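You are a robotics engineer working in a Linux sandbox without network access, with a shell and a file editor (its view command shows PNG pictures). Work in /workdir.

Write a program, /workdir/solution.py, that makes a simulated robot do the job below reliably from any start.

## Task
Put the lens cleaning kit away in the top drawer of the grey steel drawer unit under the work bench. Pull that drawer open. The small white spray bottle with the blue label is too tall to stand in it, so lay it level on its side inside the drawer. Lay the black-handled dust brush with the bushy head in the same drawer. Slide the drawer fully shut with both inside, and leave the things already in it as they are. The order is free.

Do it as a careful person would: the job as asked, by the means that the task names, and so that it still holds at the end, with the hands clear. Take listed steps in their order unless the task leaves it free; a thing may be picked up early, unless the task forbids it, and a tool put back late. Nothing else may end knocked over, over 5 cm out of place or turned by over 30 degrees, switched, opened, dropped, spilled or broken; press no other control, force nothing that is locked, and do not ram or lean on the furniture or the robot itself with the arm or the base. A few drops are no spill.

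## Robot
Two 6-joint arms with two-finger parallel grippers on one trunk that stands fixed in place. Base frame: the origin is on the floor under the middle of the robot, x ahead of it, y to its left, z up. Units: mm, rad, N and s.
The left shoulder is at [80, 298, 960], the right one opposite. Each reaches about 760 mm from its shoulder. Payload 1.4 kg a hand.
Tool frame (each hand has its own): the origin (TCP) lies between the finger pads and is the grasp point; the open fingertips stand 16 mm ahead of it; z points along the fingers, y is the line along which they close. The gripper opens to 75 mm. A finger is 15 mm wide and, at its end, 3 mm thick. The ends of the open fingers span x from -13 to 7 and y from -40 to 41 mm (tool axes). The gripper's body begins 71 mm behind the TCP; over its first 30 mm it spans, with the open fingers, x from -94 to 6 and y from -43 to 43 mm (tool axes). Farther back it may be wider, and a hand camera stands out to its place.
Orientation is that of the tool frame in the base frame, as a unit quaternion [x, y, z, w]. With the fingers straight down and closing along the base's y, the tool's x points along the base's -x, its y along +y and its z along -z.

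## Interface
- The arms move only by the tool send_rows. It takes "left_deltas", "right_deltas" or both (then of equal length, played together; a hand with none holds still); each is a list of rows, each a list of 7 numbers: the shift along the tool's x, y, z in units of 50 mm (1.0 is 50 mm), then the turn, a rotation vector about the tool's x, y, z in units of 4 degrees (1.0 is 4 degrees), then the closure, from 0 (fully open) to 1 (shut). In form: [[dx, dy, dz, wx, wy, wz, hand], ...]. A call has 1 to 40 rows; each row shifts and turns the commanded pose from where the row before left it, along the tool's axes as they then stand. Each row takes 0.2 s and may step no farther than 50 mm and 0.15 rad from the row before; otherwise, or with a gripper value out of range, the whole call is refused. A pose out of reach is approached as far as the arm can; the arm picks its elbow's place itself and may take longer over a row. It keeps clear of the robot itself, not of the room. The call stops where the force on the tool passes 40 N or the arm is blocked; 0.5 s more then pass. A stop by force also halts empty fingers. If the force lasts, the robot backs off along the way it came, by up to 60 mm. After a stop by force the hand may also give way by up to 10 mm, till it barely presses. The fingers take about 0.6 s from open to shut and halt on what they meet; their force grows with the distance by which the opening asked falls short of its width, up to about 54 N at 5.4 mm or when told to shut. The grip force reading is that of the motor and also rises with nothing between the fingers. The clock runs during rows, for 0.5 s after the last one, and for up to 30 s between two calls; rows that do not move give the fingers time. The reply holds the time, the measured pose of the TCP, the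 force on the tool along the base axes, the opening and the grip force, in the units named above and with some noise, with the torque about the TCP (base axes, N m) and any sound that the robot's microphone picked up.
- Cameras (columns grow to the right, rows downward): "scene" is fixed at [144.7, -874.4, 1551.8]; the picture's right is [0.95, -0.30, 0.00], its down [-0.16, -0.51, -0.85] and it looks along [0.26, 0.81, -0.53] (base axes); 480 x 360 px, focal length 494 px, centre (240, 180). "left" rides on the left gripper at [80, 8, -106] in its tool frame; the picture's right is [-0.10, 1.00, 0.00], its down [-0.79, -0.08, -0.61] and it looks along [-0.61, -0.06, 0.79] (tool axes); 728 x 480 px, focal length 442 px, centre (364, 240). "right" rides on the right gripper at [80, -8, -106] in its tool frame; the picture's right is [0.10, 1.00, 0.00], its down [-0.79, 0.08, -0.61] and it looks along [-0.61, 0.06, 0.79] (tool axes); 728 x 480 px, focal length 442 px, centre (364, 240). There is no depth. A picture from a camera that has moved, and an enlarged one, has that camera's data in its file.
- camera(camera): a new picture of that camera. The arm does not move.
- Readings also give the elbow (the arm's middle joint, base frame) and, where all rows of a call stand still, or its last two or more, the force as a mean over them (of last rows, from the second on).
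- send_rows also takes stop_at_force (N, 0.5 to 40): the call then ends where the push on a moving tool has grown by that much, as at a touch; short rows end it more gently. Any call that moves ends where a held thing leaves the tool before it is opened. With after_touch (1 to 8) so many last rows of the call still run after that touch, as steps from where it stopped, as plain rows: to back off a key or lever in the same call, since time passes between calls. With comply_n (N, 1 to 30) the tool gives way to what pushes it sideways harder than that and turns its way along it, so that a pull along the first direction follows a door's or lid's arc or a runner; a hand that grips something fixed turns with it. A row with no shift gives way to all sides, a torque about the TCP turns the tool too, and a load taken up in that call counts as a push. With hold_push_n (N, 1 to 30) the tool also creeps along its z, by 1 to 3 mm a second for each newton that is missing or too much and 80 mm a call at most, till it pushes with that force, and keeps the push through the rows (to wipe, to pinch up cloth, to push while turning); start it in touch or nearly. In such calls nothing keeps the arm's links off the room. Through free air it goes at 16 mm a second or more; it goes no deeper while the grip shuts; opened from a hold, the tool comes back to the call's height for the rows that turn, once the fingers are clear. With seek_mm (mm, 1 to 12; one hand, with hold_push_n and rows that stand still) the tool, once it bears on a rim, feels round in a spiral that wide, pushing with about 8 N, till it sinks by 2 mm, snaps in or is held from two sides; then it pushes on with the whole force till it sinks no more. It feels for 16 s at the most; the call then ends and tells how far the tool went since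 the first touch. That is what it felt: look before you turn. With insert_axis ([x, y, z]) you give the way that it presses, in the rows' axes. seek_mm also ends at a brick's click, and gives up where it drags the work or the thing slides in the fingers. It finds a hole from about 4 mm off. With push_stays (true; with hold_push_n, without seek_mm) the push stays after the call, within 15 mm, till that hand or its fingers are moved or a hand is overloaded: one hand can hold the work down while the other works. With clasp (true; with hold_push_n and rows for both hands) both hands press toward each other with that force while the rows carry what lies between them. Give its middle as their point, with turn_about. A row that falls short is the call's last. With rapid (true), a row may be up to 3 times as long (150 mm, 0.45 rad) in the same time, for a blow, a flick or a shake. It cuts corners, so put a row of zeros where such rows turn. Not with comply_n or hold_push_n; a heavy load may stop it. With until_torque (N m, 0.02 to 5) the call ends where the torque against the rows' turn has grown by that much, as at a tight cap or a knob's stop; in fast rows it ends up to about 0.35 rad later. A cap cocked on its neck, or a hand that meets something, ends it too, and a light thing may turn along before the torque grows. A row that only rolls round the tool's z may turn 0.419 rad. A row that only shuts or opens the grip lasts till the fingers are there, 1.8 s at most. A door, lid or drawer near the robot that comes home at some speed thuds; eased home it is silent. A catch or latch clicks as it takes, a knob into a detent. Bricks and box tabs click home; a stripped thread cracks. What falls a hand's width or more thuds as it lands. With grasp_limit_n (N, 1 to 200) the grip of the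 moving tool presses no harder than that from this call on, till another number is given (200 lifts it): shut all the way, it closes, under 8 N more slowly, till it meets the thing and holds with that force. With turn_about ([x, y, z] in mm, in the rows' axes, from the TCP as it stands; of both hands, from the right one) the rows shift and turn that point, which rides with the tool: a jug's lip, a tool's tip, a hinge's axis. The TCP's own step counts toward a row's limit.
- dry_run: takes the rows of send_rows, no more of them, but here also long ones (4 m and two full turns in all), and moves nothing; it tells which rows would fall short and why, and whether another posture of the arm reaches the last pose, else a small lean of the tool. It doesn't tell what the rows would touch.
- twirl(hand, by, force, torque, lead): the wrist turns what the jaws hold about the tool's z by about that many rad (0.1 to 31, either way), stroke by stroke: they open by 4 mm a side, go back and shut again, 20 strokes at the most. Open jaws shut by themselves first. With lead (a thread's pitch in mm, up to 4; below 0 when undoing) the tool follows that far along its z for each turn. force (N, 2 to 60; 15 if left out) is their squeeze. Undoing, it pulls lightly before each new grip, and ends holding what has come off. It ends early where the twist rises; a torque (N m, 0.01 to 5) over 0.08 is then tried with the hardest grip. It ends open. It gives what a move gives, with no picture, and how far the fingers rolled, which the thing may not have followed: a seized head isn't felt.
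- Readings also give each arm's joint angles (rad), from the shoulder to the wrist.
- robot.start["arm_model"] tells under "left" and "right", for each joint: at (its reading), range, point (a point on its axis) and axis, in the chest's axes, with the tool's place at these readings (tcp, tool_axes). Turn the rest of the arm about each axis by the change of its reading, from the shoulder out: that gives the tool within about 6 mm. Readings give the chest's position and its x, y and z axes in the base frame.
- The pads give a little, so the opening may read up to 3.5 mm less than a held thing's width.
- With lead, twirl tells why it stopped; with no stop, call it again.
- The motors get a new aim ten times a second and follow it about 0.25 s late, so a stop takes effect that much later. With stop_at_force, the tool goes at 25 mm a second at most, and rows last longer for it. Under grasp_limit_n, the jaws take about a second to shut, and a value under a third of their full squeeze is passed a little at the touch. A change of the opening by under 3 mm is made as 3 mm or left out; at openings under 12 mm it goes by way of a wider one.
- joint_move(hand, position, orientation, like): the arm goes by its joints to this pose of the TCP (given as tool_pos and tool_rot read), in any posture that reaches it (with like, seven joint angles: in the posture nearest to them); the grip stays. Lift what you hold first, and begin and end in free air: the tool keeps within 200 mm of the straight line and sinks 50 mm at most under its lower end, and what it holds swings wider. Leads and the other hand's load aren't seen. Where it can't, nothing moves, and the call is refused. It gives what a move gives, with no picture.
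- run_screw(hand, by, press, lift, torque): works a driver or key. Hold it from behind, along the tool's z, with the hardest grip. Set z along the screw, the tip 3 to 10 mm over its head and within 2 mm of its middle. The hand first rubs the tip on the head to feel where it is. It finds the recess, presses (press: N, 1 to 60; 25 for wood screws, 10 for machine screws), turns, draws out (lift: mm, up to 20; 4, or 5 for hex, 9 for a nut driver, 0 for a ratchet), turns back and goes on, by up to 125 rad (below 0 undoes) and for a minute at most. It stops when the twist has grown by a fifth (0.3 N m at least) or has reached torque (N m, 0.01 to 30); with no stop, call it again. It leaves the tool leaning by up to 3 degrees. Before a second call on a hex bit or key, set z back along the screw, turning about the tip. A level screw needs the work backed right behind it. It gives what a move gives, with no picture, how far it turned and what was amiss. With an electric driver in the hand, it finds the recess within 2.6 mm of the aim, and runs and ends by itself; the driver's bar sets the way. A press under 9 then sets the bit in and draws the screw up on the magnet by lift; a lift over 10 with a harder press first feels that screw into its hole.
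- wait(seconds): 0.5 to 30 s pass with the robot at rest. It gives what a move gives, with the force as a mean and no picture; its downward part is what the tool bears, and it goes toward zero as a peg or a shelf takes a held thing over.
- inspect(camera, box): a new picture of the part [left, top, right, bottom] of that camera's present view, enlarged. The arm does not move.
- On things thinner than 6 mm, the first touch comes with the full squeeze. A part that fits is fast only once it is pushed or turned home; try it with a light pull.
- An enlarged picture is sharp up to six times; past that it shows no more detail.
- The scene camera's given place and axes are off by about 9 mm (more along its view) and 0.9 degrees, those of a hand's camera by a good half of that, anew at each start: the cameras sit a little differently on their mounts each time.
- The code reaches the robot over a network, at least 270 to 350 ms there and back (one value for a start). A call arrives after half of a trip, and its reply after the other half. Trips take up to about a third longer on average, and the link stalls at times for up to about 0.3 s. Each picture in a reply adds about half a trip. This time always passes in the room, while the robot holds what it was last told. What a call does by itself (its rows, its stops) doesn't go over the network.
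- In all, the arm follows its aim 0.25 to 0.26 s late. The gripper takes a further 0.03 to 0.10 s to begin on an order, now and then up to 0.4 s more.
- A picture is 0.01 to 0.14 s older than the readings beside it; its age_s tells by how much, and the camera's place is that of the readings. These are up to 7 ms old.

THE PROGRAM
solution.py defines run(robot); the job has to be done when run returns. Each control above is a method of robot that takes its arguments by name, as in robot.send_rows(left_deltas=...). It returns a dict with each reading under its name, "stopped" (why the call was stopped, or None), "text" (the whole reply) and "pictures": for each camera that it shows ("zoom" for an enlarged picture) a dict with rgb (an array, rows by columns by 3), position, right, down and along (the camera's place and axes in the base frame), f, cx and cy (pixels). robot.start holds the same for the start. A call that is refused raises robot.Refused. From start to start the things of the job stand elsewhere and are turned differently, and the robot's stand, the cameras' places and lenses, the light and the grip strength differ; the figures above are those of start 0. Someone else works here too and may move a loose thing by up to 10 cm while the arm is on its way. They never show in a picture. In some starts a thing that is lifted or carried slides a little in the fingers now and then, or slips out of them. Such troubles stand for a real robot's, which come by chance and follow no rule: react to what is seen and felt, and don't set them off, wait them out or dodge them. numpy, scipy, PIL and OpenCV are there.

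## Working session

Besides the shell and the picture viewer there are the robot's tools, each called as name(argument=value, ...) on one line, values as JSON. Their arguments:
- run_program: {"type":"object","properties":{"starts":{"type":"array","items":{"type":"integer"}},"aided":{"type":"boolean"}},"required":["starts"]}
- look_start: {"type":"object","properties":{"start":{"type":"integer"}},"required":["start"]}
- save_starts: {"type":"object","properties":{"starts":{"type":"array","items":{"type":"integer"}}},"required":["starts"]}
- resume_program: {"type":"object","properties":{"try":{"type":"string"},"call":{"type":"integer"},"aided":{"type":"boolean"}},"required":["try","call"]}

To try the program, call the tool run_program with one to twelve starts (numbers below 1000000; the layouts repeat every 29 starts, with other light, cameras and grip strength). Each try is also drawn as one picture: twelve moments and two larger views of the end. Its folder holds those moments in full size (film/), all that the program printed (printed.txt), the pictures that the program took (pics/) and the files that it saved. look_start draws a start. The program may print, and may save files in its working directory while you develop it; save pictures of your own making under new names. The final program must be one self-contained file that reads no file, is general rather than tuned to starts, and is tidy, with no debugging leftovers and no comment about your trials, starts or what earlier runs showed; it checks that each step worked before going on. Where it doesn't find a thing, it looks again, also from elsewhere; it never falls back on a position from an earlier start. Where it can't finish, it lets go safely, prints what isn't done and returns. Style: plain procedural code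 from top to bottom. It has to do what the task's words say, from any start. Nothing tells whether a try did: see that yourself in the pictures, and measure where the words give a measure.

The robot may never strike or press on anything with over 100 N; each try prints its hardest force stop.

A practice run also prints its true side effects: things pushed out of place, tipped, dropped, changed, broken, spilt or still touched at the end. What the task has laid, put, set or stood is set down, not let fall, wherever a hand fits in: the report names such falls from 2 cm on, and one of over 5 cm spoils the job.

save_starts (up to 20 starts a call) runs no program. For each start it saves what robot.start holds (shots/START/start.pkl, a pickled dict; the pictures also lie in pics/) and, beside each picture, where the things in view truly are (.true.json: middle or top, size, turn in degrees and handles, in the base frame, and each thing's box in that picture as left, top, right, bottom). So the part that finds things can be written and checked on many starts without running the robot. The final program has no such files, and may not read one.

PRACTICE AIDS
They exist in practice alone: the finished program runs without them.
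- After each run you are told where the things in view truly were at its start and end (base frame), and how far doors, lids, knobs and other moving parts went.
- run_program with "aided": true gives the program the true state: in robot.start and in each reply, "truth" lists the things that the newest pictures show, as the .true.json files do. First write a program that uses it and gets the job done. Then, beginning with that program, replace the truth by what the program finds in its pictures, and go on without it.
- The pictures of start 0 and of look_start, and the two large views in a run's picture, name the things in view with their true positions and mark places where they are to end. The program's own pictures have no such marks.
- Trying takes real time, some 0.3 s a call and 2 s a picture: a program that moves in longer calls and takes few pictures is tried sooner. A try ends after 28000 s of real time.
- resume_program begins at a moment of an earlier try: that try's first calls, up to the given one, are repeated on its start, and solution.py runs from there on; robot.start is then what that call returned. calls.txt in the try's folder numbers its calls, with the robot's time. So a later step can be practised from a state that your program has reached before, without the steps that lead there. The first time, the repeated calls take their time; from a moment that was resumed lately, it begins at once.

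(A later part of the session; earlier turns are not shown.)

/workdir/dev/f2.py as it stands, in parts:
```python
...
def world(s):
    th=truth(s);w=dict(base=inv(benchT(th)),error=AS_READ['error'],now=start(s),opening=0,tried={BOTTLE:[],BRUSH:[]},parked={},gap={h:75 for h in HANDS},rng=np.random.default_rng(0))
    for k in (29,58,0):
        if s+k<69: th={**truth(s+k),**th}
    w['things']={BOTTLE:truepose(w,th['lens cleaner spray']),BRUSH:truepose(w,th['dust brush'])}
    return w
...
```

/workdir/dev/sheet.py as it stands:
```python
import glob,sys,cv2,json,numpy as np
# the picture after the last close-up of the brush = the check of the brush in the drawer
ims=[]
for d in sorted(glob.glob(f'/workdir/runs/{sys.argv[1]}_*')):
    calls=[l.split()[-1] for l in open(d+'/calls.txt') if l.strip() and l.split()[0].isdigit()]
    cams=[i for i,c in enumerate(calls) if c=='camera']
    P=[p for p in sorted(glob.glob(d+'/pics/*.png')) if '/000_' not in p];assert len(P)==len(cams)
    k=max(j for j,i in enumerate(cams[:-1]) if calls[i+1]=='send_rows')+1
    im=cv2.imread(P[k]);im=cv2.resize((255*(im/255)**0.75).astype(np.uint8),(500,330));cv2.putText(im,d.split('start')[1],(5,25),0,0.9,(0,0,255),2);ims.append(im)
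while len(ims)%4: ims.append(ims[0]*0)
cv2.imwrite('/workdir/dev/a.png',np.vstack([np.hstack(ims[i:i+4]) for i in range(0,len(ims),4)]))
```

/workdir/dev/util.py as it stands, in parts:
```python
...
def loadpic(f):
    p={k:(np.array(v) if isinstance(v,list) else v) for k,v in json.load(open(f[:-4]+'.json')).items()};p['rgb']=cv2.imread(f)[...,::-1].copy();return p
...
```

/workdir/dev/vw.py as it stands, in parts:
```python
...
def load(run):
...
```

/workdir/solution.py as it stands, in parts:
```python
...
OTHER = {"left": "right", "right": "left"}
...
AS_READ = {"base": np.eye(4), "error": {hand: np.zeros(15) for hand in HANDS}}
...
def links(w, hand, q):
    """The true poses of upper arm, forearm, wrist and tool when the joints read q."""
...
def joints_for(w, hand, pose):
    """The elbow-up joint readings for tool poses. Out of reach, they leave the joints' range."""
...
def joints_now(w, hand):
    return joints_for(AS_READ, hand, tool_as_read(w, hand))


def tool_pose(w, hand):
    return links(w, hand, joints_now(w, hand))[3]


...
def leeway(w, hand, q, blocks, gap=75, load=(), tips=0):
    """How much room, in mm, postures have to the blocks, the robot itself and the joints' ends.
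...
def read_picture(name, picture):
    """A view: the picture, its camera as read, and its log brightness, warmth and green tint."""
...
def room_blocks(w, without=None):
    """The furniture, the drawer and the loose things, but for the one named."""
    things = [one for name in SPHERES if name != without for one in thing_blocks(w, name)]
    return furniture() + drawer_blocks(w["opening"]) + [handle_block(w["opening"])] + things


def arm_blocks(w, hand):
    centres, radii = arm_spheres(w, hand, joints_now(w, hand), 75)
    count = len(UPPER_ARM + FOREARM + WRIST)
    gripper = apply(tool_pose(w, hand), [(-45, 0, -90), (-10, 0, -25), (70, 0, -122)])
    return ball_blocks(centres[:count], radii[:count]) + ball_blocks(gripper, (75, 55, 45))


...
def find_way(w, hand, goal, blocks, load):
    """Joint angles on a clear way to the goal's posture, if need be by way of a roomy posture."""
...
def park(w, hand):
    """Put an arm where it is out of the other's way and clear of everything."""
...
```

run_program(starts=[2900,2904,2906,2909,2910,2912,2913,2915,2916,2918,2920,2921])

```text
start 2900: the program ran to its end; ended at 448 s after 211 calls; force stops 0; side effects: none; picture: runs/048_start2900/film.png
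truly, at the start (base frame, mm): top drawer middle [654.0, 396.0, 560.0], slid to 0.0 (shut 0.0, open 380.0); lens cleaner spray middle [541.0, 434.0, 801.0], turned -60.0 degrees; dust brush middle [629.0, 226.0, 756.0], turned -159.0 degrees; lens cleaner pump head middle [541.0, 434.0, 875.0], slid to -0.0 (shut 0.0, open 5.0)
truly, at the end (base frame, mm): top drawer middle [654.0, 396.0, 560.0], slid to 0.1 (shut 0.0, open 380.0)
truly, parts that move: top drawer slides from 0 (shut) to 380 (open) mm: 0 at the start, 0 to 310.9 on the way, 0.1 at the end; lens cleaner pump head slides from 0 (shut) to 5 (open) mm: -0 at the start, -0 to -0 on the way, -0 at the end; second drawer slides from 0 (shut) to 380 (open) mm: 0 at the start, 0 to 0 on the way, 0 at the end; third drawer slides from 0 (shut) to 380 (open) mm: 0 at the start, 0 to 0 on the way, 0 at the end; red card case lid turns from 0 (shut) to 125 (open) degrees: -0 at the start, -0 to -0 on the way, -0 at the end; right cupboard door turns from 0 (shut) to 128 (open) degrees: 118 at the start, 118 to 118 on the way, 118 at the end; shutter button slides from 0 (shut) to 2 (open) mm: -0 at the start, -0 to -0 on the way, -0 at the end; camera power dial turns from 0 (shut) to 45 (open) degrees: 0 at the start, 0 to 0 on the way, 0 at the end

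start 2904: the program ran to its end; ended at 547 s after 253 calls; force stops 0; side effects: none; picture: runs/048_start2904/film.png
truly, at the start (base frame, mm): top drawer middle [754.0, 4.0, 560.0], slid to 0.0 (shut 0.0, open 380.0); lens cleaner spray middle [713.0, 180.0, 801.0], turned -154.0 degrees; dust brush middle [643.0, -138.0, 756.0], turned -8.0 degrees; lens cleaner pump head middle [713.0, 180.0, 875.0], slid to -0.0 (shut 0.0, open 5.0)
truly, at the end (base frame, mm): top drawer middle [754.0, 4.0, 560.0], slid to -0.0 (shut 0.0, open 380.0)
truly, parts that move: top drawer slides from 0 (shut) to 380 (open) mm: 0 at the start, 0 to 311 on the way, -0 at the end; lens cleaner pump head slides from 0 (shut) to 5 (open) mm: -0 at the start, -0 to -0 on the way, -0 at the end; second drawer slides from 0 (shut) to 380 (open) mm: 0 at the start, 0 to 0 on the way, 0 at the end; third drawer slides from 0 (shut) to 380 (open) mm: 0 at the start, 0 to 0 on the way, 0 at the end; red card case lid turns from 0 (shut) to 125 (open) degrees: -0 at the start, -0 to -0 on the way, -0 at the end; cupboard wing latch turns from 0 (shut) to 90 (open) degrees: 90 at the start, 90 to 90 on the way, 90 at the end; right cupboard door turns from 0 (shut) to 128 (open) degrees: 118 at the start, 118 to 118 on the way, 118 at the end; camera power dial turns from 0 (shut) to 45 (open) degrees: 0 at the start, 0 to 0 on the way, 0 at the end

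start 2906: the program ran to its end; ended at 502 s after 244 calls; force stops 0; side effects: none; picture: runs/048_start2906/film.png
truly, at the start (base frame, mm): top drawer middle [787.0, 64.0, 560.0], slid to 0.0 (shut 0.0, open 380.0); lens cleaner spray middle [702.0, 145.0, 801.0], turned 67.0 degrees; dust brush middle [679.0, -168.0, 756.0], turned -11.0 degrees; lens cleaner pump head middle [702.0, 145.0, 875.0], slid to -0.0 (shut 0.0, open 5.0)
truly, at the end (base frame, mm): top drawer middle [787.0, 64.0, 560.0], slid to 0.1 (shut 0.0, open 380.0)
truly, parts that move: top drawer slides from 0 (shut) to 380 (open) mm: 0 at the start, 0 to 316.3 on the way, 0.1 at the end; lens cleaner pump head slides from 0 (shut) to 5 (open) mm: -0 at the start, -0 to -0 on the way, -0 at the end; second drawer slides from 0 (shut) to 380 (open) mm: 0 at the start, 0 to 0 on the way, 0 at the end; third drawer slides from 0 (shut) to 380 (open) mm: 0 at the start, 0 to 0 on the way, 0 at the end; red card case lid turns from 0 (shut) to 125 (open) degrees: -0 at the start, -0 to -0 on the way, -0 at the end; cupboard wing latch turns from 0 (shut) to 90 (open) degrees: 90 at the start, 90 to 90 on the way, 90 at the end; right cupboard door turns from 0 (shut) to 128 (open) degrees: 118 at the start, 118 to 118 on the way, 118 at the end; shutter button slides from 0 (shut) to 2 (open) mm: -0 at the start, -0 to -0 on the way, -0 at the end

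start 2909: the program ran to its end; ended at 475 s after 217 calls; force stops 0; side effects: none; picture: runs/048_start2909/film.png
truly, at the start (base frame, mm): top drawer middle [661.0, 183.0, 560.0], slid to 0.0 (shut 0.0, open 380.0); lens cleaner spray middle [557.0, 17.0, 801.0], turned 128.0 degrees; dust brush middle [614.0, 128.0, 756.0], turned 172.0 degrees; ultra-wide lens front cap middle [262.0, 647.0, 799.0], turned -69.0 degrees; ultra-wide lens focus ring middle [262.0, 647.0, 787.0], turned to 0.0 degrees (shut 0.0, open 120.0); ultra-wide lens middle [262.0, 647.0, 771.0], turned -69.0 degrees; ultra-wide lens aperture ring middle [262.0, 647.0, 760.0], turned to 0.0 degrees (shut 0.0, open 51.0); rear lens cap middle [262.0, 647.0, 747.0], turned -69.0 degrees; right cupboard door middle [624.0, 502.0, 990.0], turned to 118.0 degrees (shut 0.0, open 128.0); reportage lens focus ring middle [276.0, 762.0, 799.0], turned to 0.0 degrees (shut 0.0, open 120.0); lens cleaner pump head middle [557.0, 17.0, 875.0], slid to -0.0 (shut 0.0, open 5.0); reportage lens middle [276.0, 762.0, 786.0], turned -36.0 degrees; wide-angle lens focus ring middle [165.0, 745.0, 804.0], turned to 0.0 degrees (shut 0.0, open 120.0); wide-angle lens middle [165.0, 745.0, 792.0], turned -24.0 degrees; rear lens cap middle [165.0, 745.0, 747.0], turned -24.0 degrees; cupboard wing latch middle [590.0, 367.0, 1172.0], turned to 90.0 degrees (shut 0.0, open 90.0)
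truly, at the end (base frame, mm): top drawer middle [661.0, 183.0, 560.0], slid to 0.1 (shut 0.0, open 380.0); lens cleaner spray middle [619.0, 201.0, 563.0], turned 22.0 degrees; dust brush middle [595.0, 122.0, 559.0], turned 135.0 degrees; cupboard wing latch middle [590.0, 367.0, 1172.0], turned to 90.0 degrees (shut 0.0, open 90.0); right cupboard door middle [624.0, 502.0, 990.0], turned to 118.0 degrees (shut 0.0, open 128.0)
truly, parts that move: top drawer slides from 0 (shut) to 380 (open) mm: 0 at the start, 0 to 315.8 on the way, 0.1 at the end; ultra-wide lens focus ring turns from 0 (shut) to 120 (open) degrees: 0 at the start, 0 to 0 on the way, 0 at the end; ultra-wide lens aperture ring turns from 0 (shut) to 51 (open) degrees: 0 at the start, 0 to 0 on the way, 0 at the end; right cupboard door turns from 0 (shut) to 128 (open) degrees: 118 at the start, 118 to 118 on the way, 118 at the end; reportage lens focus ring turns from 0 (shut) to 120 (open) degrees: 0 at the start, 0 to 0 on the way, 0 at the end; lens cleaner pump head slides from 0 (shut) to 5 (open) mm: -0 at the start, -0 to -0 on the way, -0 at the end; wide-angle lens focus ring turns from 0 (shut) to 120 (open) degrees: 0 at the start, 0 to 0 on the way, 0 at the end; cupboard wing latch turns from 0 (shut) to 90 (open) degrees: 90 at the start, 90 to 90 on the way, 90 at the end

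start 2910: the program ran to its end; ended at 456 s after 213 calls; force stops 0; side effects: none; picture: runs/048_start2910/film.png
truly, at the start (base frame, mm): top drawer middle [635.0, 170.0, 560.0], slid to 0.0 (shut 0.0, open 380.0); lens cleaner spray middle [426.0, 196.0, 801.0], turned -177.0 degrees; dust brush middle [562.0, 66.0, 756.0], turned 35.0 degrees; lens cleaner pump head middle [426.0, 196.0, 875.0], slid to -0.0 (shut 0.0, open 5.0); camera battery middle [621.0, 288.0, 750.0], turned -22.0 degrees; right cupboard door middle [585.0, 487.0, 990.0], turned to 118.0 degrees (shut 0.0, open 128.0); red card case lid middle [684.0, 350.0, 754.0], turned to -0.0 degrees (shut 0.0, open 125.0); red card case middle [684.0, 350.0, 746.0], turned -32.0 degrees; small lens hood middle [735.0, 198.0, 757.0], turned -32.0 degrees; camera lens cap middle [765.0, 302.0, 772.0], turned -42.0 degrees; camera power dial middle [779.0, 372.0, 815.0], turned to 0.0 degrees (shut 0.0, open 45.0)
truly, at the end (base frame, mm): top drawer middle [635.0, 170.0, 560.0], slid to 0.0 (shut 0.0, open 380.0); lens cleaner spray middle [576.0, 142.0, 563.0], turned 47.0 degrees; dust brush middle [632.0, 178.0, 559.0], turned -41.0 degrees; right cupboard door middle [585.0, 487.0, 990.0], turned to 118.0 degrees (shut 0.0, open 128.0)
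truly, parts that move: top drawer slides from 0 (shut) to 380 (open) mm: 0 at the start, 0 to 315 on the way, 0 at the end; lens cleaner pump head slides from 0 (shut) to 5 (open) mm: -0 at the start, -0 to -0 on the way, -0 at the end; right cupboard door turns from 0 (shut) to 128 (open) degrees: 118 at the start, 118 to 118 on the way, 118 at the end; red card case lid turns from 0 (shut) to 125 (open) degrees: -0 at the start, -0 to -0 on the way, -0 at the end; camera power dial turns from 0 (shut) to 45 (open) degrees: 0 at the start, 0 to 0 on the way, 0 at the end; wide-angle lens focus ring turns from 0 (shut) to 120 (open) degrees: 0 at the start, 0 to 0 on the way, 0 at the end; second drawer slides from 0 (shut) to 380 (open) mm: 0 at the start, 0 to 0 on the way, 0 at the end; third drawer slides from 0 (shut) to 380 (open) mm: 0 at the start, 0 to 0 on the way, 0 at the end

start 2912: the program ran to its end; ended at 453 s after 218 calls; force stops 0; side effects: none; picture: runs/048_start2912/film.png
truly, at the start (base frame, mm): top drawer middle [688.0, -146.0, 560.0], slid to 0.0 (shut 0.0, open 380.0); lens cleaner spray middle [694.0, 138.0, 801.0], turned 12.0 degrees; dust brush middle [480.0, -233.0, 756.0], turned 54.0 degrees; lens cleaner pump head middle [694.0, 138.0, 875.0], slid to -0.0 (shut 0.0, open 5.0); gear log book middle [639.0, -421.0, 746.0], turned -135.0 degrees
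truly, at the end (base frame, mm): top drawer middle [688.0, -146.0, 560.0], slid to 0.0 (shut 0.0, open 380.0)
truly, parts that move: top drawer slides from 0 (shut) to 380 (open) mm: 0 at the start, 0 to 314.4 on the way, 0 at the end; lens cleaner pump head slides from 0 (shut) to 5 (open) mm: -0 at the start, -0 to -0 on the way, -0 at the end; cupboard wing latch turns from 0 (shut) to 90 (open) degrees: 90 at the start, 90 to 90 on the way, 90 at the end; second drawer slides from 0 (shut) to 380 (open) mm: 0 at the start, 0 to 0 on the way, 0 at the end; third drawer slides from 0 (shut) to 380 (open) mm: 0 at the start, 0 to 0 on the way, 0 at the end; red card case lid turns from 0 (shut) to 125 (open) degrees: -0 at the start, -0 to -0 on the way, -0 at the end; camera battery door turns from 0 (shut) to 120 (open) degrees: 0 at the start, 0 to 0 on the way, 0 at the end; right cupboard door turns from 0 (shut) to 128 (open) degrees: 118 at the start, 118 to 118 on the way, 118 at the end

start 2913: the program ran to its end; ended at 428 s after 208 calls; force stops 0; side effects: none; picture: runs/048_start2913/film.png
truly, at the start (base frame, mm): top drawer middle [653.0, -241.0, 560.0], slid to 0.0 (shut 0.0, open 380.0); lens cleaner spray middle [611.0, -8.0, 801.0], turned -52.0 degrees; dust brush middle [606.0, -198.0, 756.0], turned 23.0 degrees; gear log book middle [552.0, -502.0, 746.0], turned -146.0 degrees; lens cleaner pump head middle [611.0, -8.0, 875.0], slid to -0.0 (shut 0.0, open 5.0); pen middle [616.0, -401.0, 745.0], turned -58.0 degrees; small lens hood middle [664.0, -344.0, 757.0], turned -132.0 degrees
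truly, at the end (base frame, mm): top drawer middle [653.0, -241.0, 560.0], slid to 0.1 (shut 0.0, open 380.0)
truly, parts that move: top drawer slides from 0 (shut) to 380 (open) mm: 0 at the start, 0 to 312.7 on the way, 0.1 at the end; lens cleaner pump head slides from 0 (shut) to 5 (open) mm: -0 at the start, -0 to -0 on the way, -0 at the end; second drawer slides from 0 (shut) to 380 (open) mm: 0 at the start, 0 to 0 on the way, 0 at the end; third drawer slides from 0 (shut) to 380 (open) mm: 0 at the start, 0 to 0 on the way, 0 at the end; red card case lid turns from 0 (shut) to 125 (open) degrees: -0 at the start, -0 to -0 on the way, -0 at the end; camera power dial turns from 0 (shut) to 45 (open) degrees: 0 at the start, 0 to 0 on the way, 0 at the end; camera battery door turns from 0 (shut) to 120 (open) degrees: 0 at the start, 0 to 0 on the way, 0 at the end

start 2915: the program ran to its end; ended at 448 s after 220 calls; force stops 0; side effects: none; picture: runs/048_start2915/film.png
truly, at the start (base frame, mm): top drawer middle [704.0, -275.0, 560.0], slid to 0.0 (shut 0.0, open 380.0); lens cleaner spray middle [749.0, -98.0, 801.0], turned 146.0 degrees; dust brush middle [533.0, -191.0, 756.0], turned -153.0 degrees; lens cleaner pump head middle [749.0, -98.0, 875.0], slid to -0.0 (shut 0.0, open 5.0)
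truly, at the end (base frame, mm): top drawer middle [704.0, -275.0, 560.0], slid to 0.1 (shut 0.0, open 380.0)
truly, parts that move: top drawer slides from 0 (shut) to 380 (open) mm: 0 at the start, 0 to 314.2 on the way, 0.1 at the end; lens cleaner pump head slides from 0 (shut) to 5 (open) mm: -0 at the start, -0 to -0 on the way, -0 at the end; second drawer slides from 0 (shut) to 380 (open) mm: 0 at the start, 0 to 0 on the way, 0 at the end; third drawer slides from 0 (shut) to 380 (open) mm: 0 at the start, 0 to 0 on the way, 0 at the end; red card case lid turns from 0 (shut) to 125 (open) degrees: -0 at the start, -0 to -0 on the way, -0 at the end; right cupboard door turns from 0 (shut) to 128 (open) degrees: 118 at the start, 118 to 118 on the way, 118 at the end; camera power dial turns from 0 (shut) to 45 (open) degrees: 0 at the start, 0 to 0 on the way, 0 at the end; shutter button slides from 0 (shut) to 2 (open) mm: -0 at the start, -0 to -0 on the way, -0 at the end

start 2916: the program ran to its end; ended at 451 s after 216 calls; force stops 0; side effects: none; picture: runs/048_start2916/film.png
truly, at the start (base frame, mm): top drawer middle [394.0, 636.0, 560.0], slid to 0.0 (shut 0.0, open 380.0); lens cleaner spray middle [279.0, 579.0, 801.0], turned -33.0 degrees; dust brush middle [471.0, 484.0, 756.0], turned 85.0 degrees; lens cleaner pump head middle [279.0, 579.0, 875.0], slid to -0.0 (shut 0.0, open 5.0); cupboard wing latch middle [218.0, 724.0, 1172.0], turned to 90.0 degrees (shut 0.0, open 90.0); right cupboard door middle [151.0, 846.0, 990.0], turned to 118.0 degrees (shut 0.0, open 128.0); camera battery middle [307.0, 718.0, 750.0], turned 18.0 degrees; red card case lid middle [315.0, 805.0, 754.0], turned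 to -0.0 degrees (shut 0.0, open 125.0); red card case middle [315.0, 805.0, 746.0], turned 8.0 degrees; small lens hood middle [452.0, 721.0, 757.0], turned 8.0 degrees; camera lens cap middle [408.0, 820.0, 772.0], turned -2.0 degrees; ultra-wide lens front cap middle [-214.0, 710.0, 799.0], turned -27.0 degrees; ultra-wide lens focus ring middle [-214.0, 710.0, 787.0], turned to 0.0 degrees (shut 0.0, open 120.0)
truly, at the end (base frame, mm): top drawer middle [394.0, 635.0, 560.0], slid to 0.2 (shut 0.0, open 380.0); wide-angle lens front cap middle [-352.0, 716.0, 841.0], turned 18.0 degrees; reportage lens front cap middle [-281.0, 804.0, 829.0], turned 6.0 degrees; ultra-wide lens front cap middle [-214.0, 710.0, 799.0], turned -27.0 degrees; ultra-wide lens focus ring middle [-214.0, 710.0, 787.0], turned to 0.0 degrees (shut 0.0, open 120.0); reportage lens focus ring middle [-281.0, 804.0, 799.0], turned to 0.0 degrees (shut 0.0, open 120.0); wide-angle lens middle [-352.0, 716.0, 792.0], turned 18.0 degrees; ultra-wide lens middle [-214.0, 710.0, 771.0], turned -27.0 degrees; reportage lens middle [-281.0, 804.0, 786.0], turned 6.0 degrees; ultra-wide lens aperture ring middle [-214.0, 710.0, 760.0], turned to 0.0 degrees (shut 0.0, open 51.0); left cupboard door middle [-463.0, 1011.0, 990.0], turned to 0.0 degrees (shut 0.0, open 125.0); rear lens cap middle [-214.0, 710.0, 747.0], turned -27.0 degrees
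truly, parts that move: top drawer slides from 0 (shut) to 380 (open) mm: 0 at the start, 0 to 312.5 on the way, 0.2 at the end; lens cleaner pump head slides from 0 (shut) to 5 (open) mm: -0 at the start, -0 to -0 on the way, -0 at the end; cupboard wing latch turns from 0 (shut) to 90 (open) degrees: 90 at the start, 90 to 90 on the way, 90 at the end; right cupboard door turns from 0 (shut) to 128 (open) degrees: 118 at the start, 118 to 118 on the way, 118 at the end; red card case lid turns from 0 (shut) to 125 (open) degrees: -0 at the start, -0 to -0 on the way, -0 at the end; ultra-wide lens focus ring turns from 0 (shut) to 120 (open) degrees: 0 at the start, 0 to 0 on the way, 0 at the end; second drawer slides from 0 (shut) to 380 (open) mm: 0 at the start, 0 to 0 on the way, 0 at the end; third drawer slides from 0 (shut) to 380 (open) mm: 0 at the start, 0 to 0 on the way, 0 at the end
The left arm can't be eased: it found no way there; nothing moved

start 2918: the program ran to its end; ended at 427 s after 232 calls; force stops 0; side effects: none; picture: runs/048_start2918/film.png
truly, at the start (base frame, mm): top drawer middle [719.0, -286.0, 560.0], slid to 0.0 (shut 0.0, open 380.0); lens cleaner spray middle [735.0, -113.0, 801.0], turned -56.0 degrees; dust brush middle [636.0, -239.0, 756.0], turned -140.0 degrees
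truly, at the end (base frame, mm): top drawer middle [719.0, -285.0, 560.0], slid to 0.4 (shut 0.0, open 380.0)
truly, parts that move: top drawer slides from 0 (shut) to 380 (open) mm: 0 at the start, 0 to 312.8 on the way, 0.4 at the end; lens cleaner pump head slides from 0 (shut) to 5 (open) mm: -0 at the start, -0 to -0 on the way, -0 at the end; second drawer slides from 0 (shut) to 380 (open) mm: 0 at the start, 0 to 0 on the way, 0 at the end; third drawer slides from 0 (shut) to 380 (open) mm: 0 at the start, 0 to 0 on the way, 0 at the end; red card case lid turns from 0 (shut) to 125 (open) degrees: -0 at the start, -0 to -0 on the way, -0 at the end; cupboard wing latch turns from 0 (shut) to 90 (open) degrees: 90 at the start, 90 to 90 on the way, 90 at the end; camera power dial turns from 0 (shut) to 45 (open) degrees: 0 at the start, 0 to 0 on the way, 0 at the end; camera battery door turns from 0 (shut) to 120 (open) degrees: 0 at the start, 0 to 0 on the way, 0 at the end

start 2920: the program ran to its end; ended at 466 s after 217 calls; force stops 0; side effects: none; picture: runs/048_start2920/film.png
truly, at the start (base frame, mm): top drawer middle [688.0, 202.0, 560.0], slid to 0.0 (shut 0.0, open 380.0); lens cleaner spray middle [614.0, 196.0, 801.0], turned 110.0 degrees; dust brush middle [621.0, 53.0, 756.0], turned -115.0 degrees; ultra-wide lens front cap middle [241.0, 620.0, 799.0], turned -63.0 degrees; ultra-wide lens focus ring middle [241.0, 620.0, 787.0], turned to 0.0 degrees (shut 0.0, open 120.0); ultra-wide lens middle [241.0, 620.0, 771.0], turned -63.0 degrees; wide-angle lens front cap middle [134.0, 707.0, 841.0], turned -18.0 degrees; reportage lens front cap middle [243.0, 736.0, 829.0], turned -30.0 degrees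; wide-angle lens focus ring middle [134.0, 707.0, 804.0], turned to 0.0 degrees (shut 0.0, open 120.0); reportage lens focus ring middle [243.0, 736.0, 799.0], turned to 0.0 degrees (shut 0.0, open 120.0); wide-angle lens middle [134.0, 707.0, 792.0], turned -18.0 degrees; reportage lens middle [243.0, 736.0, 786.0], turned -30.0 degrees; right cupboard door middle [617.0, 515.0, 990.0], turned to 118.0 degrees (shut 0.0, open 128.0); rear lens cap middle [134.0, 707.0, 747.0], turned -18.0 degrees
truly, at the end (base frame, mm): top drawer middle [688.0, 202.0, 560.0], slid to 0.2 (shut 0.0, open 380.0); lens cleaner spray middle [685.0, 196.0, 563.0], turned -128.0 degrees; dust brush middle [537.0, 251.0, 558.0], turned 27.0 degrees; right cupboard door middle [617.0, 515.0, 990.0], turned to 118.0 degrees (shut 0.0, open 128.0)
truly, parts that move: top drawer slides from 0 (shut) to 380 (open) mm: 0 at the start, 0 to 313.2 on the way, 0.2 at the end; ultra-wide lens focus ring turns from 0 (shut) to 120 (open) degrees: 0 at the start, 0 to 0 on the way, 0 at the end; wide-angle lens focus ring turns from 0 (shut) to 120 (open) degrees: 0 at the start, 0 to 0 on the way, 0 at the end; reportage lens focus ring turns from 0 (shut) to 120 (open) degrees: 0 at the start, 0 to 0 on the way, 0 at the end; right cupboard door turns from 0 (shut) to 128 (open) degrees: 118 at the start, 118 to 118 on the way, 118 at the end; lens cleaner pump head slides from 0 (shut) to 5 (open) mm: -0 at the start, -0 to -0 on the way, -0 at the end; second drawer slides from 0 (shut) to 380 (open) mm: 0 at the start, 0 to 0 on the way, 0 at the end; third drawer slides from 0 (shut) to 380 (open) mm: 0 at the start, 0 to 0 on the way, 0 at the end

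start 2921: the program ran to its end; ended at 441 s after 215 calls; force stops 0; side effects: none; picture: runs/048_start2921/film.png
truly, at the start (base frame, mm): top drawer middle [706.0, 219.0, 560.0], slid to 0.0 (shut 0.0, open 380.0); lens cleaner spray middle [461.0, 223.0, 801.0], turned 140.0 degrees; dust brush middle [645.0, 86.0, 756.0], turned 118.0 degrees; lens cleaner pump head middle [461.0, 223.0, 875.0], slid to -0.0 (shut 0.0, open 5.0); camera battery middle [691.0, 337.0, 750.0], turned -21.0 degrees
truly, at the end (base frame, mm): top drawer middle [706.0, 219.0, 560.0], slid to 0.1 (shut 0.0, open 380.0); lens cleaner spray middle [679.0, 208.0, 563.0], turned 25.0 degrees; dust brush middle [649.0, 151.0, 559.0], turned 140.0 degrees
truly, parts that move: top drawer slides from 0 (shut) to 380 (open) mm: 0 at the start, 0 to 313 on the way, 0.1 at the end; lens cleaner pump head slides from 0 (shut) to 5 (open) mm: -0 at the start, -0 to -0 on the way, -0 at the end; right cupboard door turns from 0 (shut) to 128 (open) degrees: 118 at the start, 118 to 118 on the way, 118 at the end; second drawer slides from 0 (shut) to 380 (open) mm: 0 at the start, 0 to 0 on the way, 0 at the end; third drawer slides from 0 (shut) to 380 (open) mm: 0 at the start, 0 to 0 on the way, 0 at the end; red card case lid turns from 0 (shut) to 125 (open) degrees: -0 at the start, -0 to -0 on the way, -0 at the end; camera power dial turns from 0 (shut) to 45 (open) degrees: 0 at the start, 0 to 0 on the way, 0 at the end; camera battery door turns from 0 (shut) to 120 (open) degrees: 0 at the start, 0 to 0 on the way, 0 at the end
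```

```bash
cd /workdir && python3 dev/sheet.py 048; cmp solution.py dev/final_v9.py && cmp solution.py runs/048_start2900/solution.py && echo same
```

```text
same
```

View /workdir/dev/a.png

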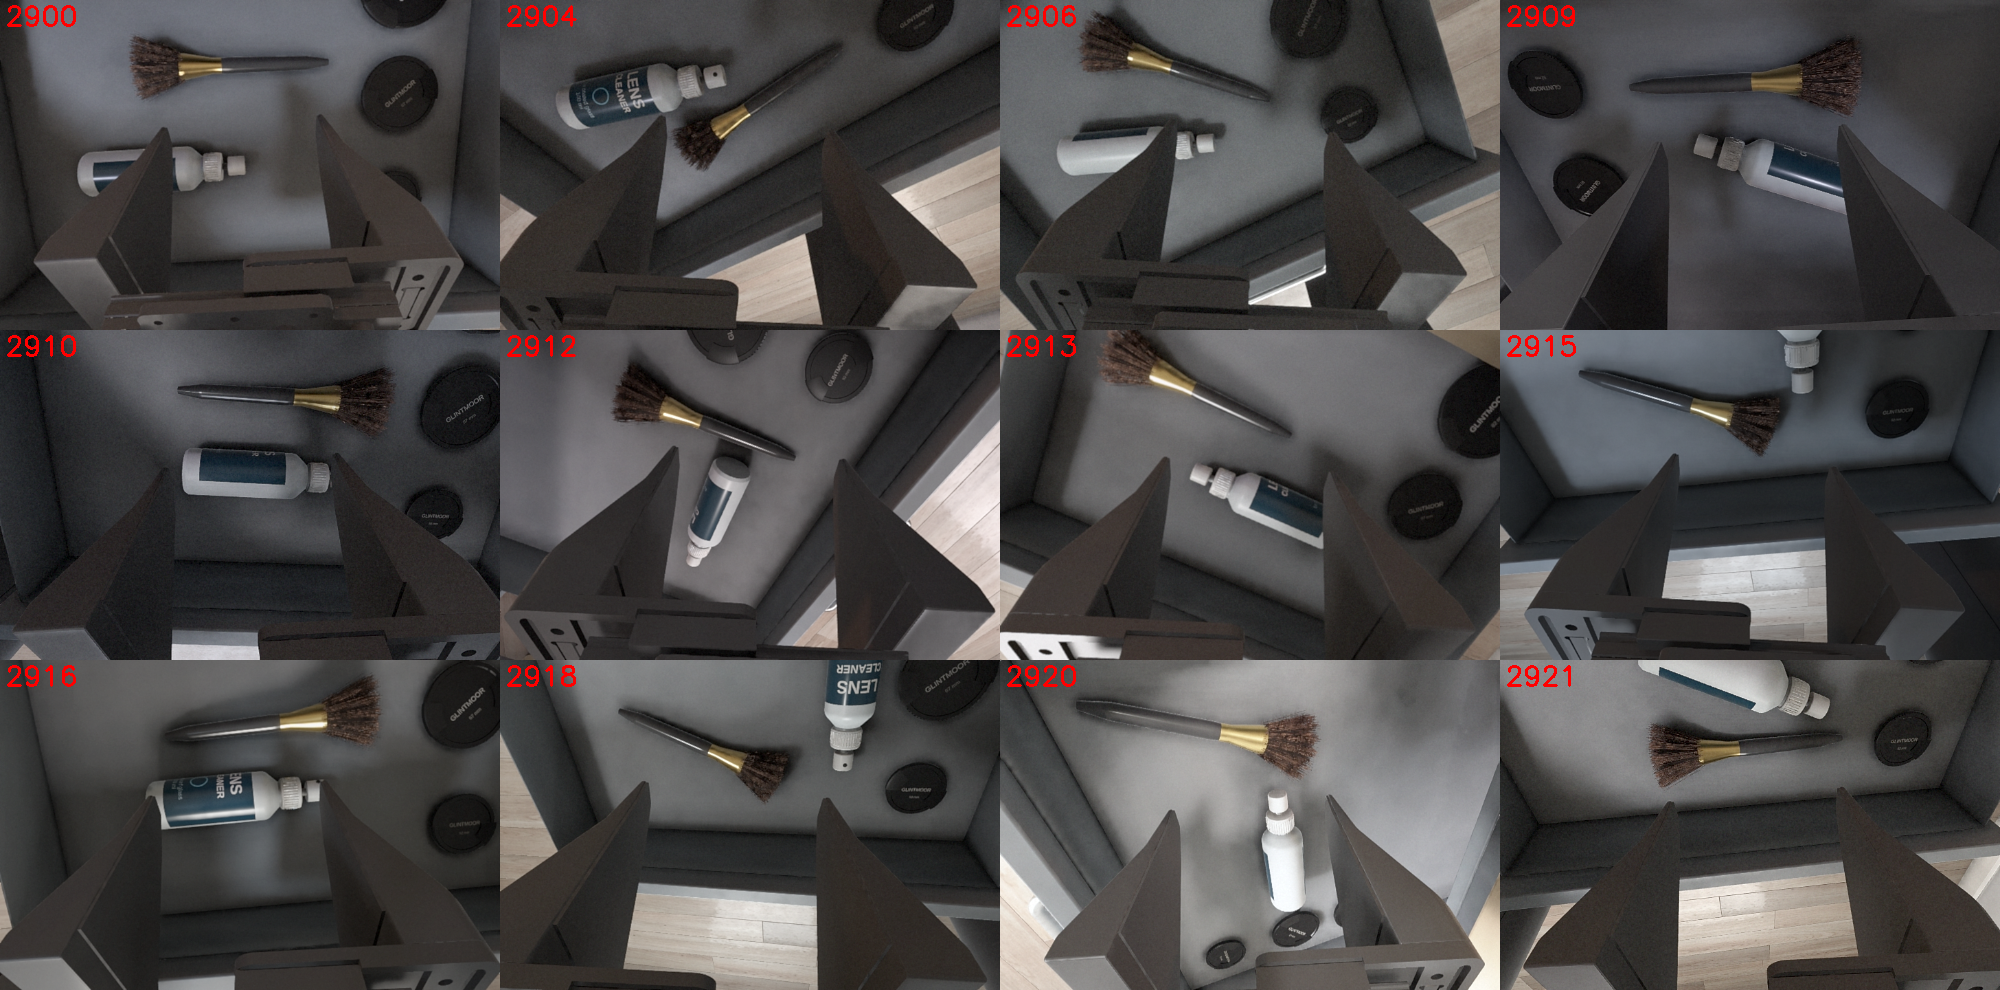

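run_program(starts=[2922,2923,2924,2927,2928])

```text
start 2922: the program ran to its end; ended at 497 s after 249 calls; force stops 0; side effects: none; picture: runs/049_start2922/film.png
truly, at the start (base frame, mm): top drawer middle [230.0, 693.0, 560.0], slid to 0.0 (shut 0.0, open 380.0); lens cleaner spray middle [267.0, 510.0, 801.0], turned -39.0 degrees; dust brush middle [365.0, 621.0, 756.0], turned 1.0 degrees; lens cleaner pump head middle [267.0, 510.0, 875.0], slid to -0.0 (shut 0.0, open 5.0); camera battery middle [111.0, 692.0, 750.0], turned 62.0 degrees; small lens hood middle [213.0, 795.0, 757.0], turned 52.0 degrees; red card case lid middle [56.0, 761.0, 754.0], turned to -0.0 degrees (shut 0.0, open 125.0); red card case middle [56.0, 761.0, 746.0], turned 52.0 degrees; camera lens cap middle [113.0, 836.0, 772.0], turned 42.0 degrees; right cupboard door middle [-91.0, 678.0, 990.0], turned to 118.0 degrees (shut 0.0, open 128.0); pen middle [258.0, 854.0, 745.0], turned 126.0 degrees; compact camera middle [87.0, 870.0, 775.0], turned 42.0 degrees; camera battery door middle [130.0, 927.0, 777.0], turned to 0.0 degrees (shut 0.0, open 120.0); gear log book middle [315.0, 959.0, 746.0], turned 38.0 degrees
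truly, at the end (base frame, mm): top drawer middle [230.0, 693.0, 560.0], slid to -0.0 (shut 0.0, open 380.0)
truly, parts that move: top drawer slides from 0 (shut) to 380 (open) mm: 0 at the start, 0 to 316.7 on the way, -0 at the end; lens cleaner pump head slides from 0 (shut) to 5 (open) mm: -0 at the start, -0 to -0 on the way, -0 at the end; red card case lid turns from 0 (shut) to 125 (open) degrees: -0 at the start, -0 to -0 on the way, -0 at the end; right cupboard door turns from 0 (shut) to 128 (open) degrees: 118 at the start, 118 to 118 on the way, 118 at the end; camera battery door turns from 0 (shut) to 120 (open) degrees: 0 at the start, 0 to 0 on the way, 0 at the end; second drawer slides from 0 (shut) to 380 (open) mm: 0 at the start, 0 to 0 on the way, 0 at the end; third drawer slides from 0 (shut) to 380 (open) mm: 0 at the start, 0 to 0 on the way, 0 at the end; camera power dial turns from 0 (shut) to 45 (open) degrees: 0 at the start, 0 to 0 on the way, 0 at the end

start 2923: the program ran to its end; ended at 458 s after 214 calls; force stops 0; side effects: none; picture: runs/049_start2923/film.png
truly, at the start (base frame, mm): top drawer middle [573.0, -344.0, 560.0], slid to 0.0 (shut 0.0, open 380.0); lens cleaner spray middle [669.0, -156.0, 801.0], turned -75.0 degrees; dust brush middle [411.0, -252.0, 756.0], turned 169.0 degrees; gear log book middle [343.0, -502.0, 746.0], turned 180.0 degrees; camera battery door middle [509.0, -590.0, 777.0], turned to 0.0 degrees (shut 0.0, open 120.0); shutter button middle [533.0, -584.0, 813.0], slid to -0.0 (shut 0.0, open 2.0); pen middle [452.0, -455.0, 745.0], turned -92.0 degrees; small lens hood middle [524.0, -435.0, 757.0], turned -166.0 degrees; compact camera middle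 [578.0, -572.0, 775.0], turned -176.0 degrees; camera lens cap middle [578.0, -529.0, 772.0], turned -176.0 degrees; desk lamp middle [367.0, -852.0, 968.0], turned 174.0 degrees; camera power dial middle [618.0, -588.0, 815.0], turned to 0.0 degrees (shut 0.0, open 45.0); battery charger middle [602.0, -778.0, 758.0], turned -176.0 degrees; red card case lid middle [669.0, -504.0, 754.0], turned to -0.0 degrees (shut 0.0, open 125.0); red card case middle [669.0, -505.0, 746.0], turned -166.0 degrees; lens cleaner pump head middle [669.0, -156.0, 875.0], slid to -0.0 (shut 0.0, open 5.0)
truly, at the end (base frame, mm): top drawer middle [573.0, -344.0, 560.0], slid to 0.1 (shut 0.0, open 380.0); desk lamp middle [367.0, -852.0, 968.0], turned 174.0 degrees
truly, parts that move: top drawer slides from 0 (shut) to 380 (open) mm: 0 at the start, 0 to 313.3 on the way, 0.1 at the end; camera battery door turns from 0 (shut) to 120 (open) degrees: 0 at the start, 0 to 0 on the way, 0 at the end; shutter button slides from 0 (shut) to 2 (open) mm: -0 at the start, -0 to -0 on the way, -0 at the end; camera power dial turns from 0 (shut) to 45 (open) degrees: 0 at the start, 0 to 0 on the way, 0 at the end; red card case lid turns from 0 (shut) to 125 (open) degrees: -0 at the start, -0 to -0 on the way, -0 at the end; lens cleaner pump head slides from 0 (shut) to 5 (open) mm: -0 at the start, -0 to -0 on the way, -0 at the end; second drawer slides from 0 (shut) to 380 (open) mm: 0 at the start, 0 to 0 on the way, 0 at the end; third drawer slides from 0 (shut) to 380 (open) mm: 0 at the start, 0 to 0 on the way, 0 at the end

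start 2924: the program ran to its end; ended at 82 s after 20 calls; force stops 0; side effects: none; picture: runs/049_start2924/film.png
truly, at the start (base frame, mm): top drawer middle [639.0, 175.0, 560.0], slid to 0.0 (shut 0.0, open 380.0); lens cleaner spray middle [454.0, 201.0, 801.0], turned 98.0 degrees; dust brush middle [619.0, 106.0, 756.0], turned -120.0 degrees; ultra-wide lens front cap middle [213.0, 616.0, 799.0], turned -66.0 degrees; ultra-wide lens middle [213.0, 616.0, 771.0], turned -66.0 degrees; right cupboard door middle [583.0, 492.0, 990.0], turned to 118.0 degrees (shut 0.0, open 128.0); wide-angle lens middle [110.0, 708.0, 792.0], turned -21.0 degrees; lens cleaner pump head middle [454.0, 201.0, 875.0], slid to -0.0 (shut 0.0, open 5.0); cupboard wing latch middle [557.0, 355.0, 1172.0], turned to 90.0 degrees (shut 0.0, open 90.0); rear lens cap middle [110.0, 708.0, 747.0], turned -21.0 degrees
truly, at the end (base frame, mm): top drawer middle [639.0, 175.0, 560.0], slid to 0.0 (shut 0.0, open 380.0); lens cleaner spray middle [454.0, 201.0, 801.0], turned 98.0 degrees; dust brush middle [619.0, 106.0, 756.0], turned -120.0 degrees; cupboard wing latch middle [557.0, 355.0, 1172.0], turned to 90.0 degrees (shut 0.0, open 90.0); right cupboard door middle [583.0, 492.0, 990.0], turned to 118.0 degrees (shut 0.0, open 128.0)
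truly, parts that move: top drawer slides from 0 (shut) to 380 (open) mm: 0 at the start, 0 to 0 on the way, 0 at the end; right cupboard door turns from 0 (shut) to 128 (open) degrees: 118 at the start, 118 to 118 on the way, 118 at the end; lens cleaner pump head slides from 0 (shut) to 5 (open) mm: -0 at the start, -0 to -0 on the way, -0 at the end; cupboard wing latch turns from 0 (shut) to 90 (open) degrees: 90 at the start, 90 to 90 on the way, 90 at the end; second drawer slides from 0 (shut) to 380 (open) mm: 0 at the start, 0 to 0 on the way, 0 at the end
Giving up: the left arm has no clear way. Not done: laying the spray bottle in the drawer, laying the dust brush in the drawer, shutting the drawer on both things.

start 2927: the program ran to its end; ended at 433 s after 224 calls; force stops 0; side effects: none; picture: runs/049_start2927/film.png
truly, at the start (base frame, mm): top drawer middle [450.0, -469.0, 560.0], slid to 0.0 (shut 0.0, open 380.0); lens cleaner spray middle [638.0, -315.0, 801.0], turned -172.0 degrees; dust brush middle [384.0, -405.0, 756.0], turned -9.0 degrees; lens cleaner pump head middle [638.0, -315.0, 875.0], slid to -0.0 (shut 0.0, open 5.0); small lens hood middle [403.0, -561.0, 757.0], turned -165.0 degrees; pen middle [331.0, -582.0, 745.0], turned -91.0 degrees; gear log book middle [223.0, -632.0, 746.0], turned -179.0 degrees
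truly, at the end (base frame, mm): top drawer middle [450.0, -469.0, 560.0], slid to 0.2 (shut 0.0, open 380.0)
truly, parts that move: top drawer slides from 0 (shut) to 380 (open) mm: 0 at the start, 0 to 318.9 on the way, 0.2 at the end; lens cleaner pump head slides from 0 (shut) to 5 (open) mm: -0 at the start, -0 to -0 on the way, -0 at the end; camera battery door turns from 0 (shut) to 120 (open) degrees: 0 at the start, 0 to 0 on the way, 0 at the end; right cupboard door turns from 0 (shut) to 128 (open) degrees: 118 at the start, 118 to 118 on the way, 118 at the end; red card case lid turns from 0 (shut) to 125 (open) degrees: -0 at the start, -0 to -0 on the way, -0 at the end; second drawer slides from 0 (shut) to 380 (open) mm: 0 at the start, 0 to 0 on the way, 0 at the end; third drawer slides from 0 (shut) to 380 (open) mm: 0 at the start, 0 to 0 on the way, 0 at the end; camera power dial turns from 0 (shut) to 45 (open) degrees: 0 at the start, 0 to 0 on the way, 0 at the end

start 2928: the program ran to its end; ended at 447 s after 214 calls; force stops 0; side effects: none; picture: runs/049_start2928/film.png
truly, at the start (base frame, mm): top drawer middle [700.0, -203.0, 560.0], slid to 0.0 (shut 0.0, open 380.0); lens cleaner spray middle [753.0, -84.0, 801.0], turned -6.0 degrees; dust brush middle [470.0, -230.0, 756.0], turned -34.0 degrees; gear log book middle [608.0, -466.0, 746.0], turned -144.0 degrees; pen middle [668.0, -364.0, 745.0], turned -56.0 degrees
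truly, at the end (base frame, mm): top drawer middle [700.0, -203.0, 560.0], slid to 0.0 (shut 0.0, open 380.0)
truly, parts that move: top drawer slides from 0 (shut) to 380 (open) mm: 0 at the start, 0 to 312.1 on the way, 0 at the end; lens cleaner pump head slides from 0 (shut) to 5 (open) mm: -0 at the start, -0 to -0 on the way, -0 at the end; second drawer slides from 0 (shut) to 380 (open) mm: 0 at the start, 0 to 0 on the way, 0 at the end; third drawer slides from 0 (shut) to 380 (open) mm: 0 at the start, 0 to 0 on the way, 0 at the end; red card case lid turns from 0 (shut) to 125 (open) degrees: -0 at the start, -0 to -0 on the way, -0 at the end; right cupboard door turns from 0 (shut) to 128 (open) degrees: 118 at the start, 118 to 118 on the way, 118 at the end; camera battery door turns from 0 (shut) to 120 (open) degrees: 0 at the start, 0 to 0 on the way, 0 at the end; camera power dial turns from 0 (shut) to 45 (open) degrees: 0 at the start, 0 to 0 on the way, 0 at the end
```

```bash
cd /workdir && cat runs/049_start2924/calls.txt | tr '\n' ';'; ls runs/049_start2924/pics | grep png | tr '\n' ' '; sed -n '/^def best_viewpoint/,/^def examine/p' src/e_looking.py; ./build.sh
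```

```text
1 3.2 s joint_move;2 7.6 s send_rows;3 8.0 s camera;4 9.7 s joint_move;5 19.1 s send_rows;6 20.4 s send_rows;7 20.7 s camera;8 22.6 s joint_move;9 30.0 s send_rows;10 30.4 s camera;11 32.0 s joint_move;12 38.7 s send_rows;13 39.1 s camera;14 40.7 s joint_move;15 50.4 s joint_move;16 63.6 s send_rows;17 72.4 s send_rows;18 75.9 s send_rows;19 77.1 s joint_move;20 82.2 s send_rows;000_left.png 000_right.png 000_scene.png 004_left.png 009_left.png 013_left.png 017_left.png def best_viewpoint(w, hand, points, distances, slant, used, variety, axis):
    """The tool pose from which a hand's camera best sees the points.

    Unused postures and a sight across the axis are preferred.
    """
    aims = points[w["rng"].integers(len(points), size=(3, 20000))].mean(0)
    heading, roll = w["rng"].uniform(0, 2 * np.pi, (2, len(aims)))
    tilt, away = w["rng"].uniform(0, slant, len(aims)), w["rng"].uniform(*distances, len(aims))
    cameras = aimed(*aims.T, heading, tilt) @ frame(z=-away, yaw=roll) @ frame(roll=-14 * DEG)
    q = joints_for(w, hand, cameras @ inv(w["mount"][hand]))
    room = leeway(w, hand, q, room_blocks(w) + arm_blocks(w, OTHER[hand]))
    if room.max() < 35:
        return -np.inf, None
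    cameras, q, away, room = (values[room >= 35][:700] for values in (cameras, q, away, room))
    novelty = [norm((q - view["joints"]) * (2, 2, 2, 1, 1, 0.5), axis=1) for view in used if view["name"] == hand]
    share = well_seen(w, hand, cameras, points[::len(points) // 120 + 1], slant).mean(1)
    endwise = (unit(cameras[:, :3, 3] - points.mean(0)) @ axis) ** 2
    score = (100 * share + 0.3 * np.minimum(room, 55) + variety * np.min(novelty + [0 * away + 3], 0)
             - 0.04 * away - 2 * norm(q - joints_now(w, hand), axis=1) - 40 * endwise)
    return score.max(), cameras[score.argmax()] @ inv(w["mount"][hand])


def look_at(w, hands, points, distances, slant, used=(), variety=5, axis=(0, 0, 0)):
    """A view of the points, by whichever of the hands is better placed."""
    for _ in range(3):
        choices = [best_viewpoint(w, hand, points, distances, slant, used, variety, axis) + (hand,) for hand in hands]
        _, tool, hand = max(choices, key=lambda choice: choice[0])
        distances, slant = (distances[0], distances[1] + 80), slant + 10 * DEG
        if tool is None:
            continue
        try:
            w["gap"][hand] = 75
            travel(w, hand, tool)
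            return look(w, hand)
        except Trouble as trouble:
            print(f"Going to look: {trouble}.")
    raise Trouble("no hand gets to where it could look")


def find_stand(w):
    """Find the bench and the drawers, if need be with the hands raised and turned to look elsewhere."""
    views = [make_view(w, name, picture) for name, picture in w["robot"].start["pictures"].items()]
    for turn in (0.7, -1.4, 2.0, -2.6, None):
        if find_furniture(w, views):
            return
        if turn is None:
            raise Trouble("the drawer unit isn't to be seen")
        for hand in HANDS:
            slide(w, hand, frame(z=20) @ tool_pose(w, hand) @ frame(yaw=turn))
        views = [look(w, name) for name in ("scene",) + HANDS]


def calibrate(w):
    """Look at the drawers from several postures of each arm, to learn the stand and the arms' errors."""
    edges = furniture_edges()
    points = edges[(edges[:, 9] != WOOD_SIDE) & (edges[:, 2] > 300), :3]
    for hand in HANDS:
        used, locked = [], 0
        while locked < 4 and len(used) < 8:
            used.append(look_at(w, [hand], points, (350, 620), 85 * DEG, used, 14))
            if lock_on(w, used[-1], edges, 2.5 * DEG, 12, 3):
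                w["views"].append(used[-1])
                adjust(w)
                locked += 1
            log(w, "calibrated", hand, locked, [round(float(misfit(w, v) @ misfit(w, v))) for v in w["views"]])
        if locked < 2:
            raise Trouble(f"the {hand} camera doesn't make out the drawers")
        park(w, hand)
    w["views"] = [view for view in w["views"] if norm(misfit(w, view)) < 7]
    adjust(w)
    log(w, "found", hand)


def examine(w, hands, name, pose, used):
1732 solution.py
```

run_program(starts=[2924])

```text
start 2924: the program ran to its end; ended at 526 s after 255 calls; force stops 0; side effects: none; picture: runs/050_start2924/film.png
truly, at the start (base frame, mm): top drawer middle [639.0, 175.0, 560.0], slid to 0.0 (shut 0.0, open 380.0); lens cleaner spray middle [454.0, 201.0, 801.0], turned 98.0 degrees; dust brush middle [619.0, 106.0, 756.0], turned -120.0 degrees; ultra-wide lens front cap middle [213.0, 616.0, 799.0], turned -66.0 degrees; ultra-wide lens middle [213.0, 616.0, 771.0], turned -66.0 degrees; right cupboard door middle [583.0, 492.0, 990.0], turned to 118.0 degrees (shut 0.0, open 128.0); wide-angle lens middle [110.0, 708.0, 792.0], turned -21.0 degrees; lens cleaner pump head middle [454.0, 201.0, 875.0], slid to -0.0 (shut 0.0, open 5.0); cupboard wing latch middle [557.0, 355.0, 1172.0], turned to 90.0 degrees (shut 0.0, open 90.0); rear lens cap middle [110.0, 708.0, 747.0], turned -21.0 degrees
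truly, at the end (base frame, mm): top drawer middle [639.0, 175.0, 560.0], slid to 0.0 (shut 0.0, open 380.0); lens cleaner spray middle [581.0, 156.0, 563.0], turned 49.0 degrees; dust brush middle [504.0, 241.0, 552.0], turned -135.0 degrees; cupboard wing latch middle [557.0, 355.0, 1172.0], turned to 90.0 degrees (shut 0.0, open 90.0); right cupboard door middle [583.0, 492.0, 990.0], turned to 118.0 degrees (shut 0.0, open 128.0)
truly, parts that move: top drawer slides from 0 (shut) to 380 (open) mm: 0 at the start, 0 to 313.8 on the way, 0 at the end; right cupboard door turns from 0 (shut) to 128 (open) degrees: 118 at the start, 118 to 118 on the way, 118 at the end; lens cleaner pump head slides from 0 (shut) to 5 (open) mm: -0 at the start, -0 to -0 on the way, -0 at the end; cupboard wing latch turns from 0 (shut) to 90 (open) degrees: 90 at the start, 90 to 90 on the way, 90 at the end; second drawer slides from 0 (shut) to 380 (open) mm: 0 at the start, 0 to 0 on the way, 0 at the end; third drawer slides from 0 (shut) to 380 (open) mm: 0 at the start, 0 to 0 on the way, 0 at the end; red card case lid turns from 0 (shut) to 125 (open) degrees: -0 at the start, -0 to -0 on the way, -0 at the end; camera battery door turns from 0 (shut) to 120 (open) degrees: 0 at the start, 0 to 0 on the way, 0 at the end
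Putting the dust brush away: the dust brush isn't between the fingers.
```

```bash
cd /workdir && cp dev/final_v9.py solution.py && cd dev && export OMP_NUM_THREADS=1 && cat > fw.py <<'E'
from f2 import *
import f2
def case():
    w=pickle.load(open('/workdir/runs/050_start2924/world.pkl','rb'));C=pickle.load(open('/workdir/runs/050_start2924/calls.pkl','rb'))
    w.update(opening=0,things={},parked={},now=dict(C[0][1]))
    p=loadpic('/workdir/runs/049_start2924/pics/017_left.png');v=read_picture('left',p)
    T=v['read']@inv(w['drawn_mount']['left'])
    w['now'].update(left_tool_pos=T[:3,3],left_tool_rot=Rotation.from_matrix(T[:3,:3]).as_quat())
    return w
def fake(w,hand,goal,without=None,load=()):
    B=room_blocks(w,without)+arm_blocks(w,OTHER[hand]);g=joints_for(w,hand,goal);t=time.process_time()
    try:
        q=f2.find_way(w,hand,g,B,load);w['res']=(1,leeway(w,hand,q,B).min(),norm(np.diff(q,axis=0),axis=1).sum(),time.process_time()-t)
    except Trouble: w['res']=(0,0,0,time.process_time()-t)
    w['goal']=g
    T=links(AS_READ,hand,g)[3];w['now']=dict(w['now'],**{hand+'_tool_pos':T[:3,3],hand+'_tool_rot':Rotation.from_matrix(T[:3,:3]).as_quat()})
f2.travel=fake
def job(k):
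    w=case();w['rng']=np.random.default_rng(k)
    if k==0: print(np.round(joints_now(w,'left'),2).tolist(),tool_pose(w,'left')[:3,3],leeway(w,'left',joints_now(w,'left')[None],room_blocks(w)))
    park(w,'left')
    if k==0: print(np.round(w['goal'],2).tolist())
    return w['res']
if __name__=='__main__':
    from multiprocessing import Pool
    print(np.array(Pool(2).map(job,range(12))).T)
E
python3 fw.py
```

```text
[-1.23, 1.43, 0.69, 1.11, 0.63, -1.83] [-278.1   41.4  683.1] [40.8]
[0.6, -0.3, 1.3, 0.6, -0.0, 0.0]
[[ 1.   1.   1.   1.   1.   1.   1.   1.   1.   1.   1.   1. ]
 [26.8 29.  24.5 24.6 24.8 24.9 25.2 24.9 29.6 22.6 25.2 27.2]
 [ 8.7  9.6  7.9  7.4  9.   6.4 11.1  8.5  9.6  7.2  7.4 10. ]
 [ 2.9  3.   3.   1.1  4.6  0.7  5.2  6.7  5.   2.6  1.   6.8]]
```

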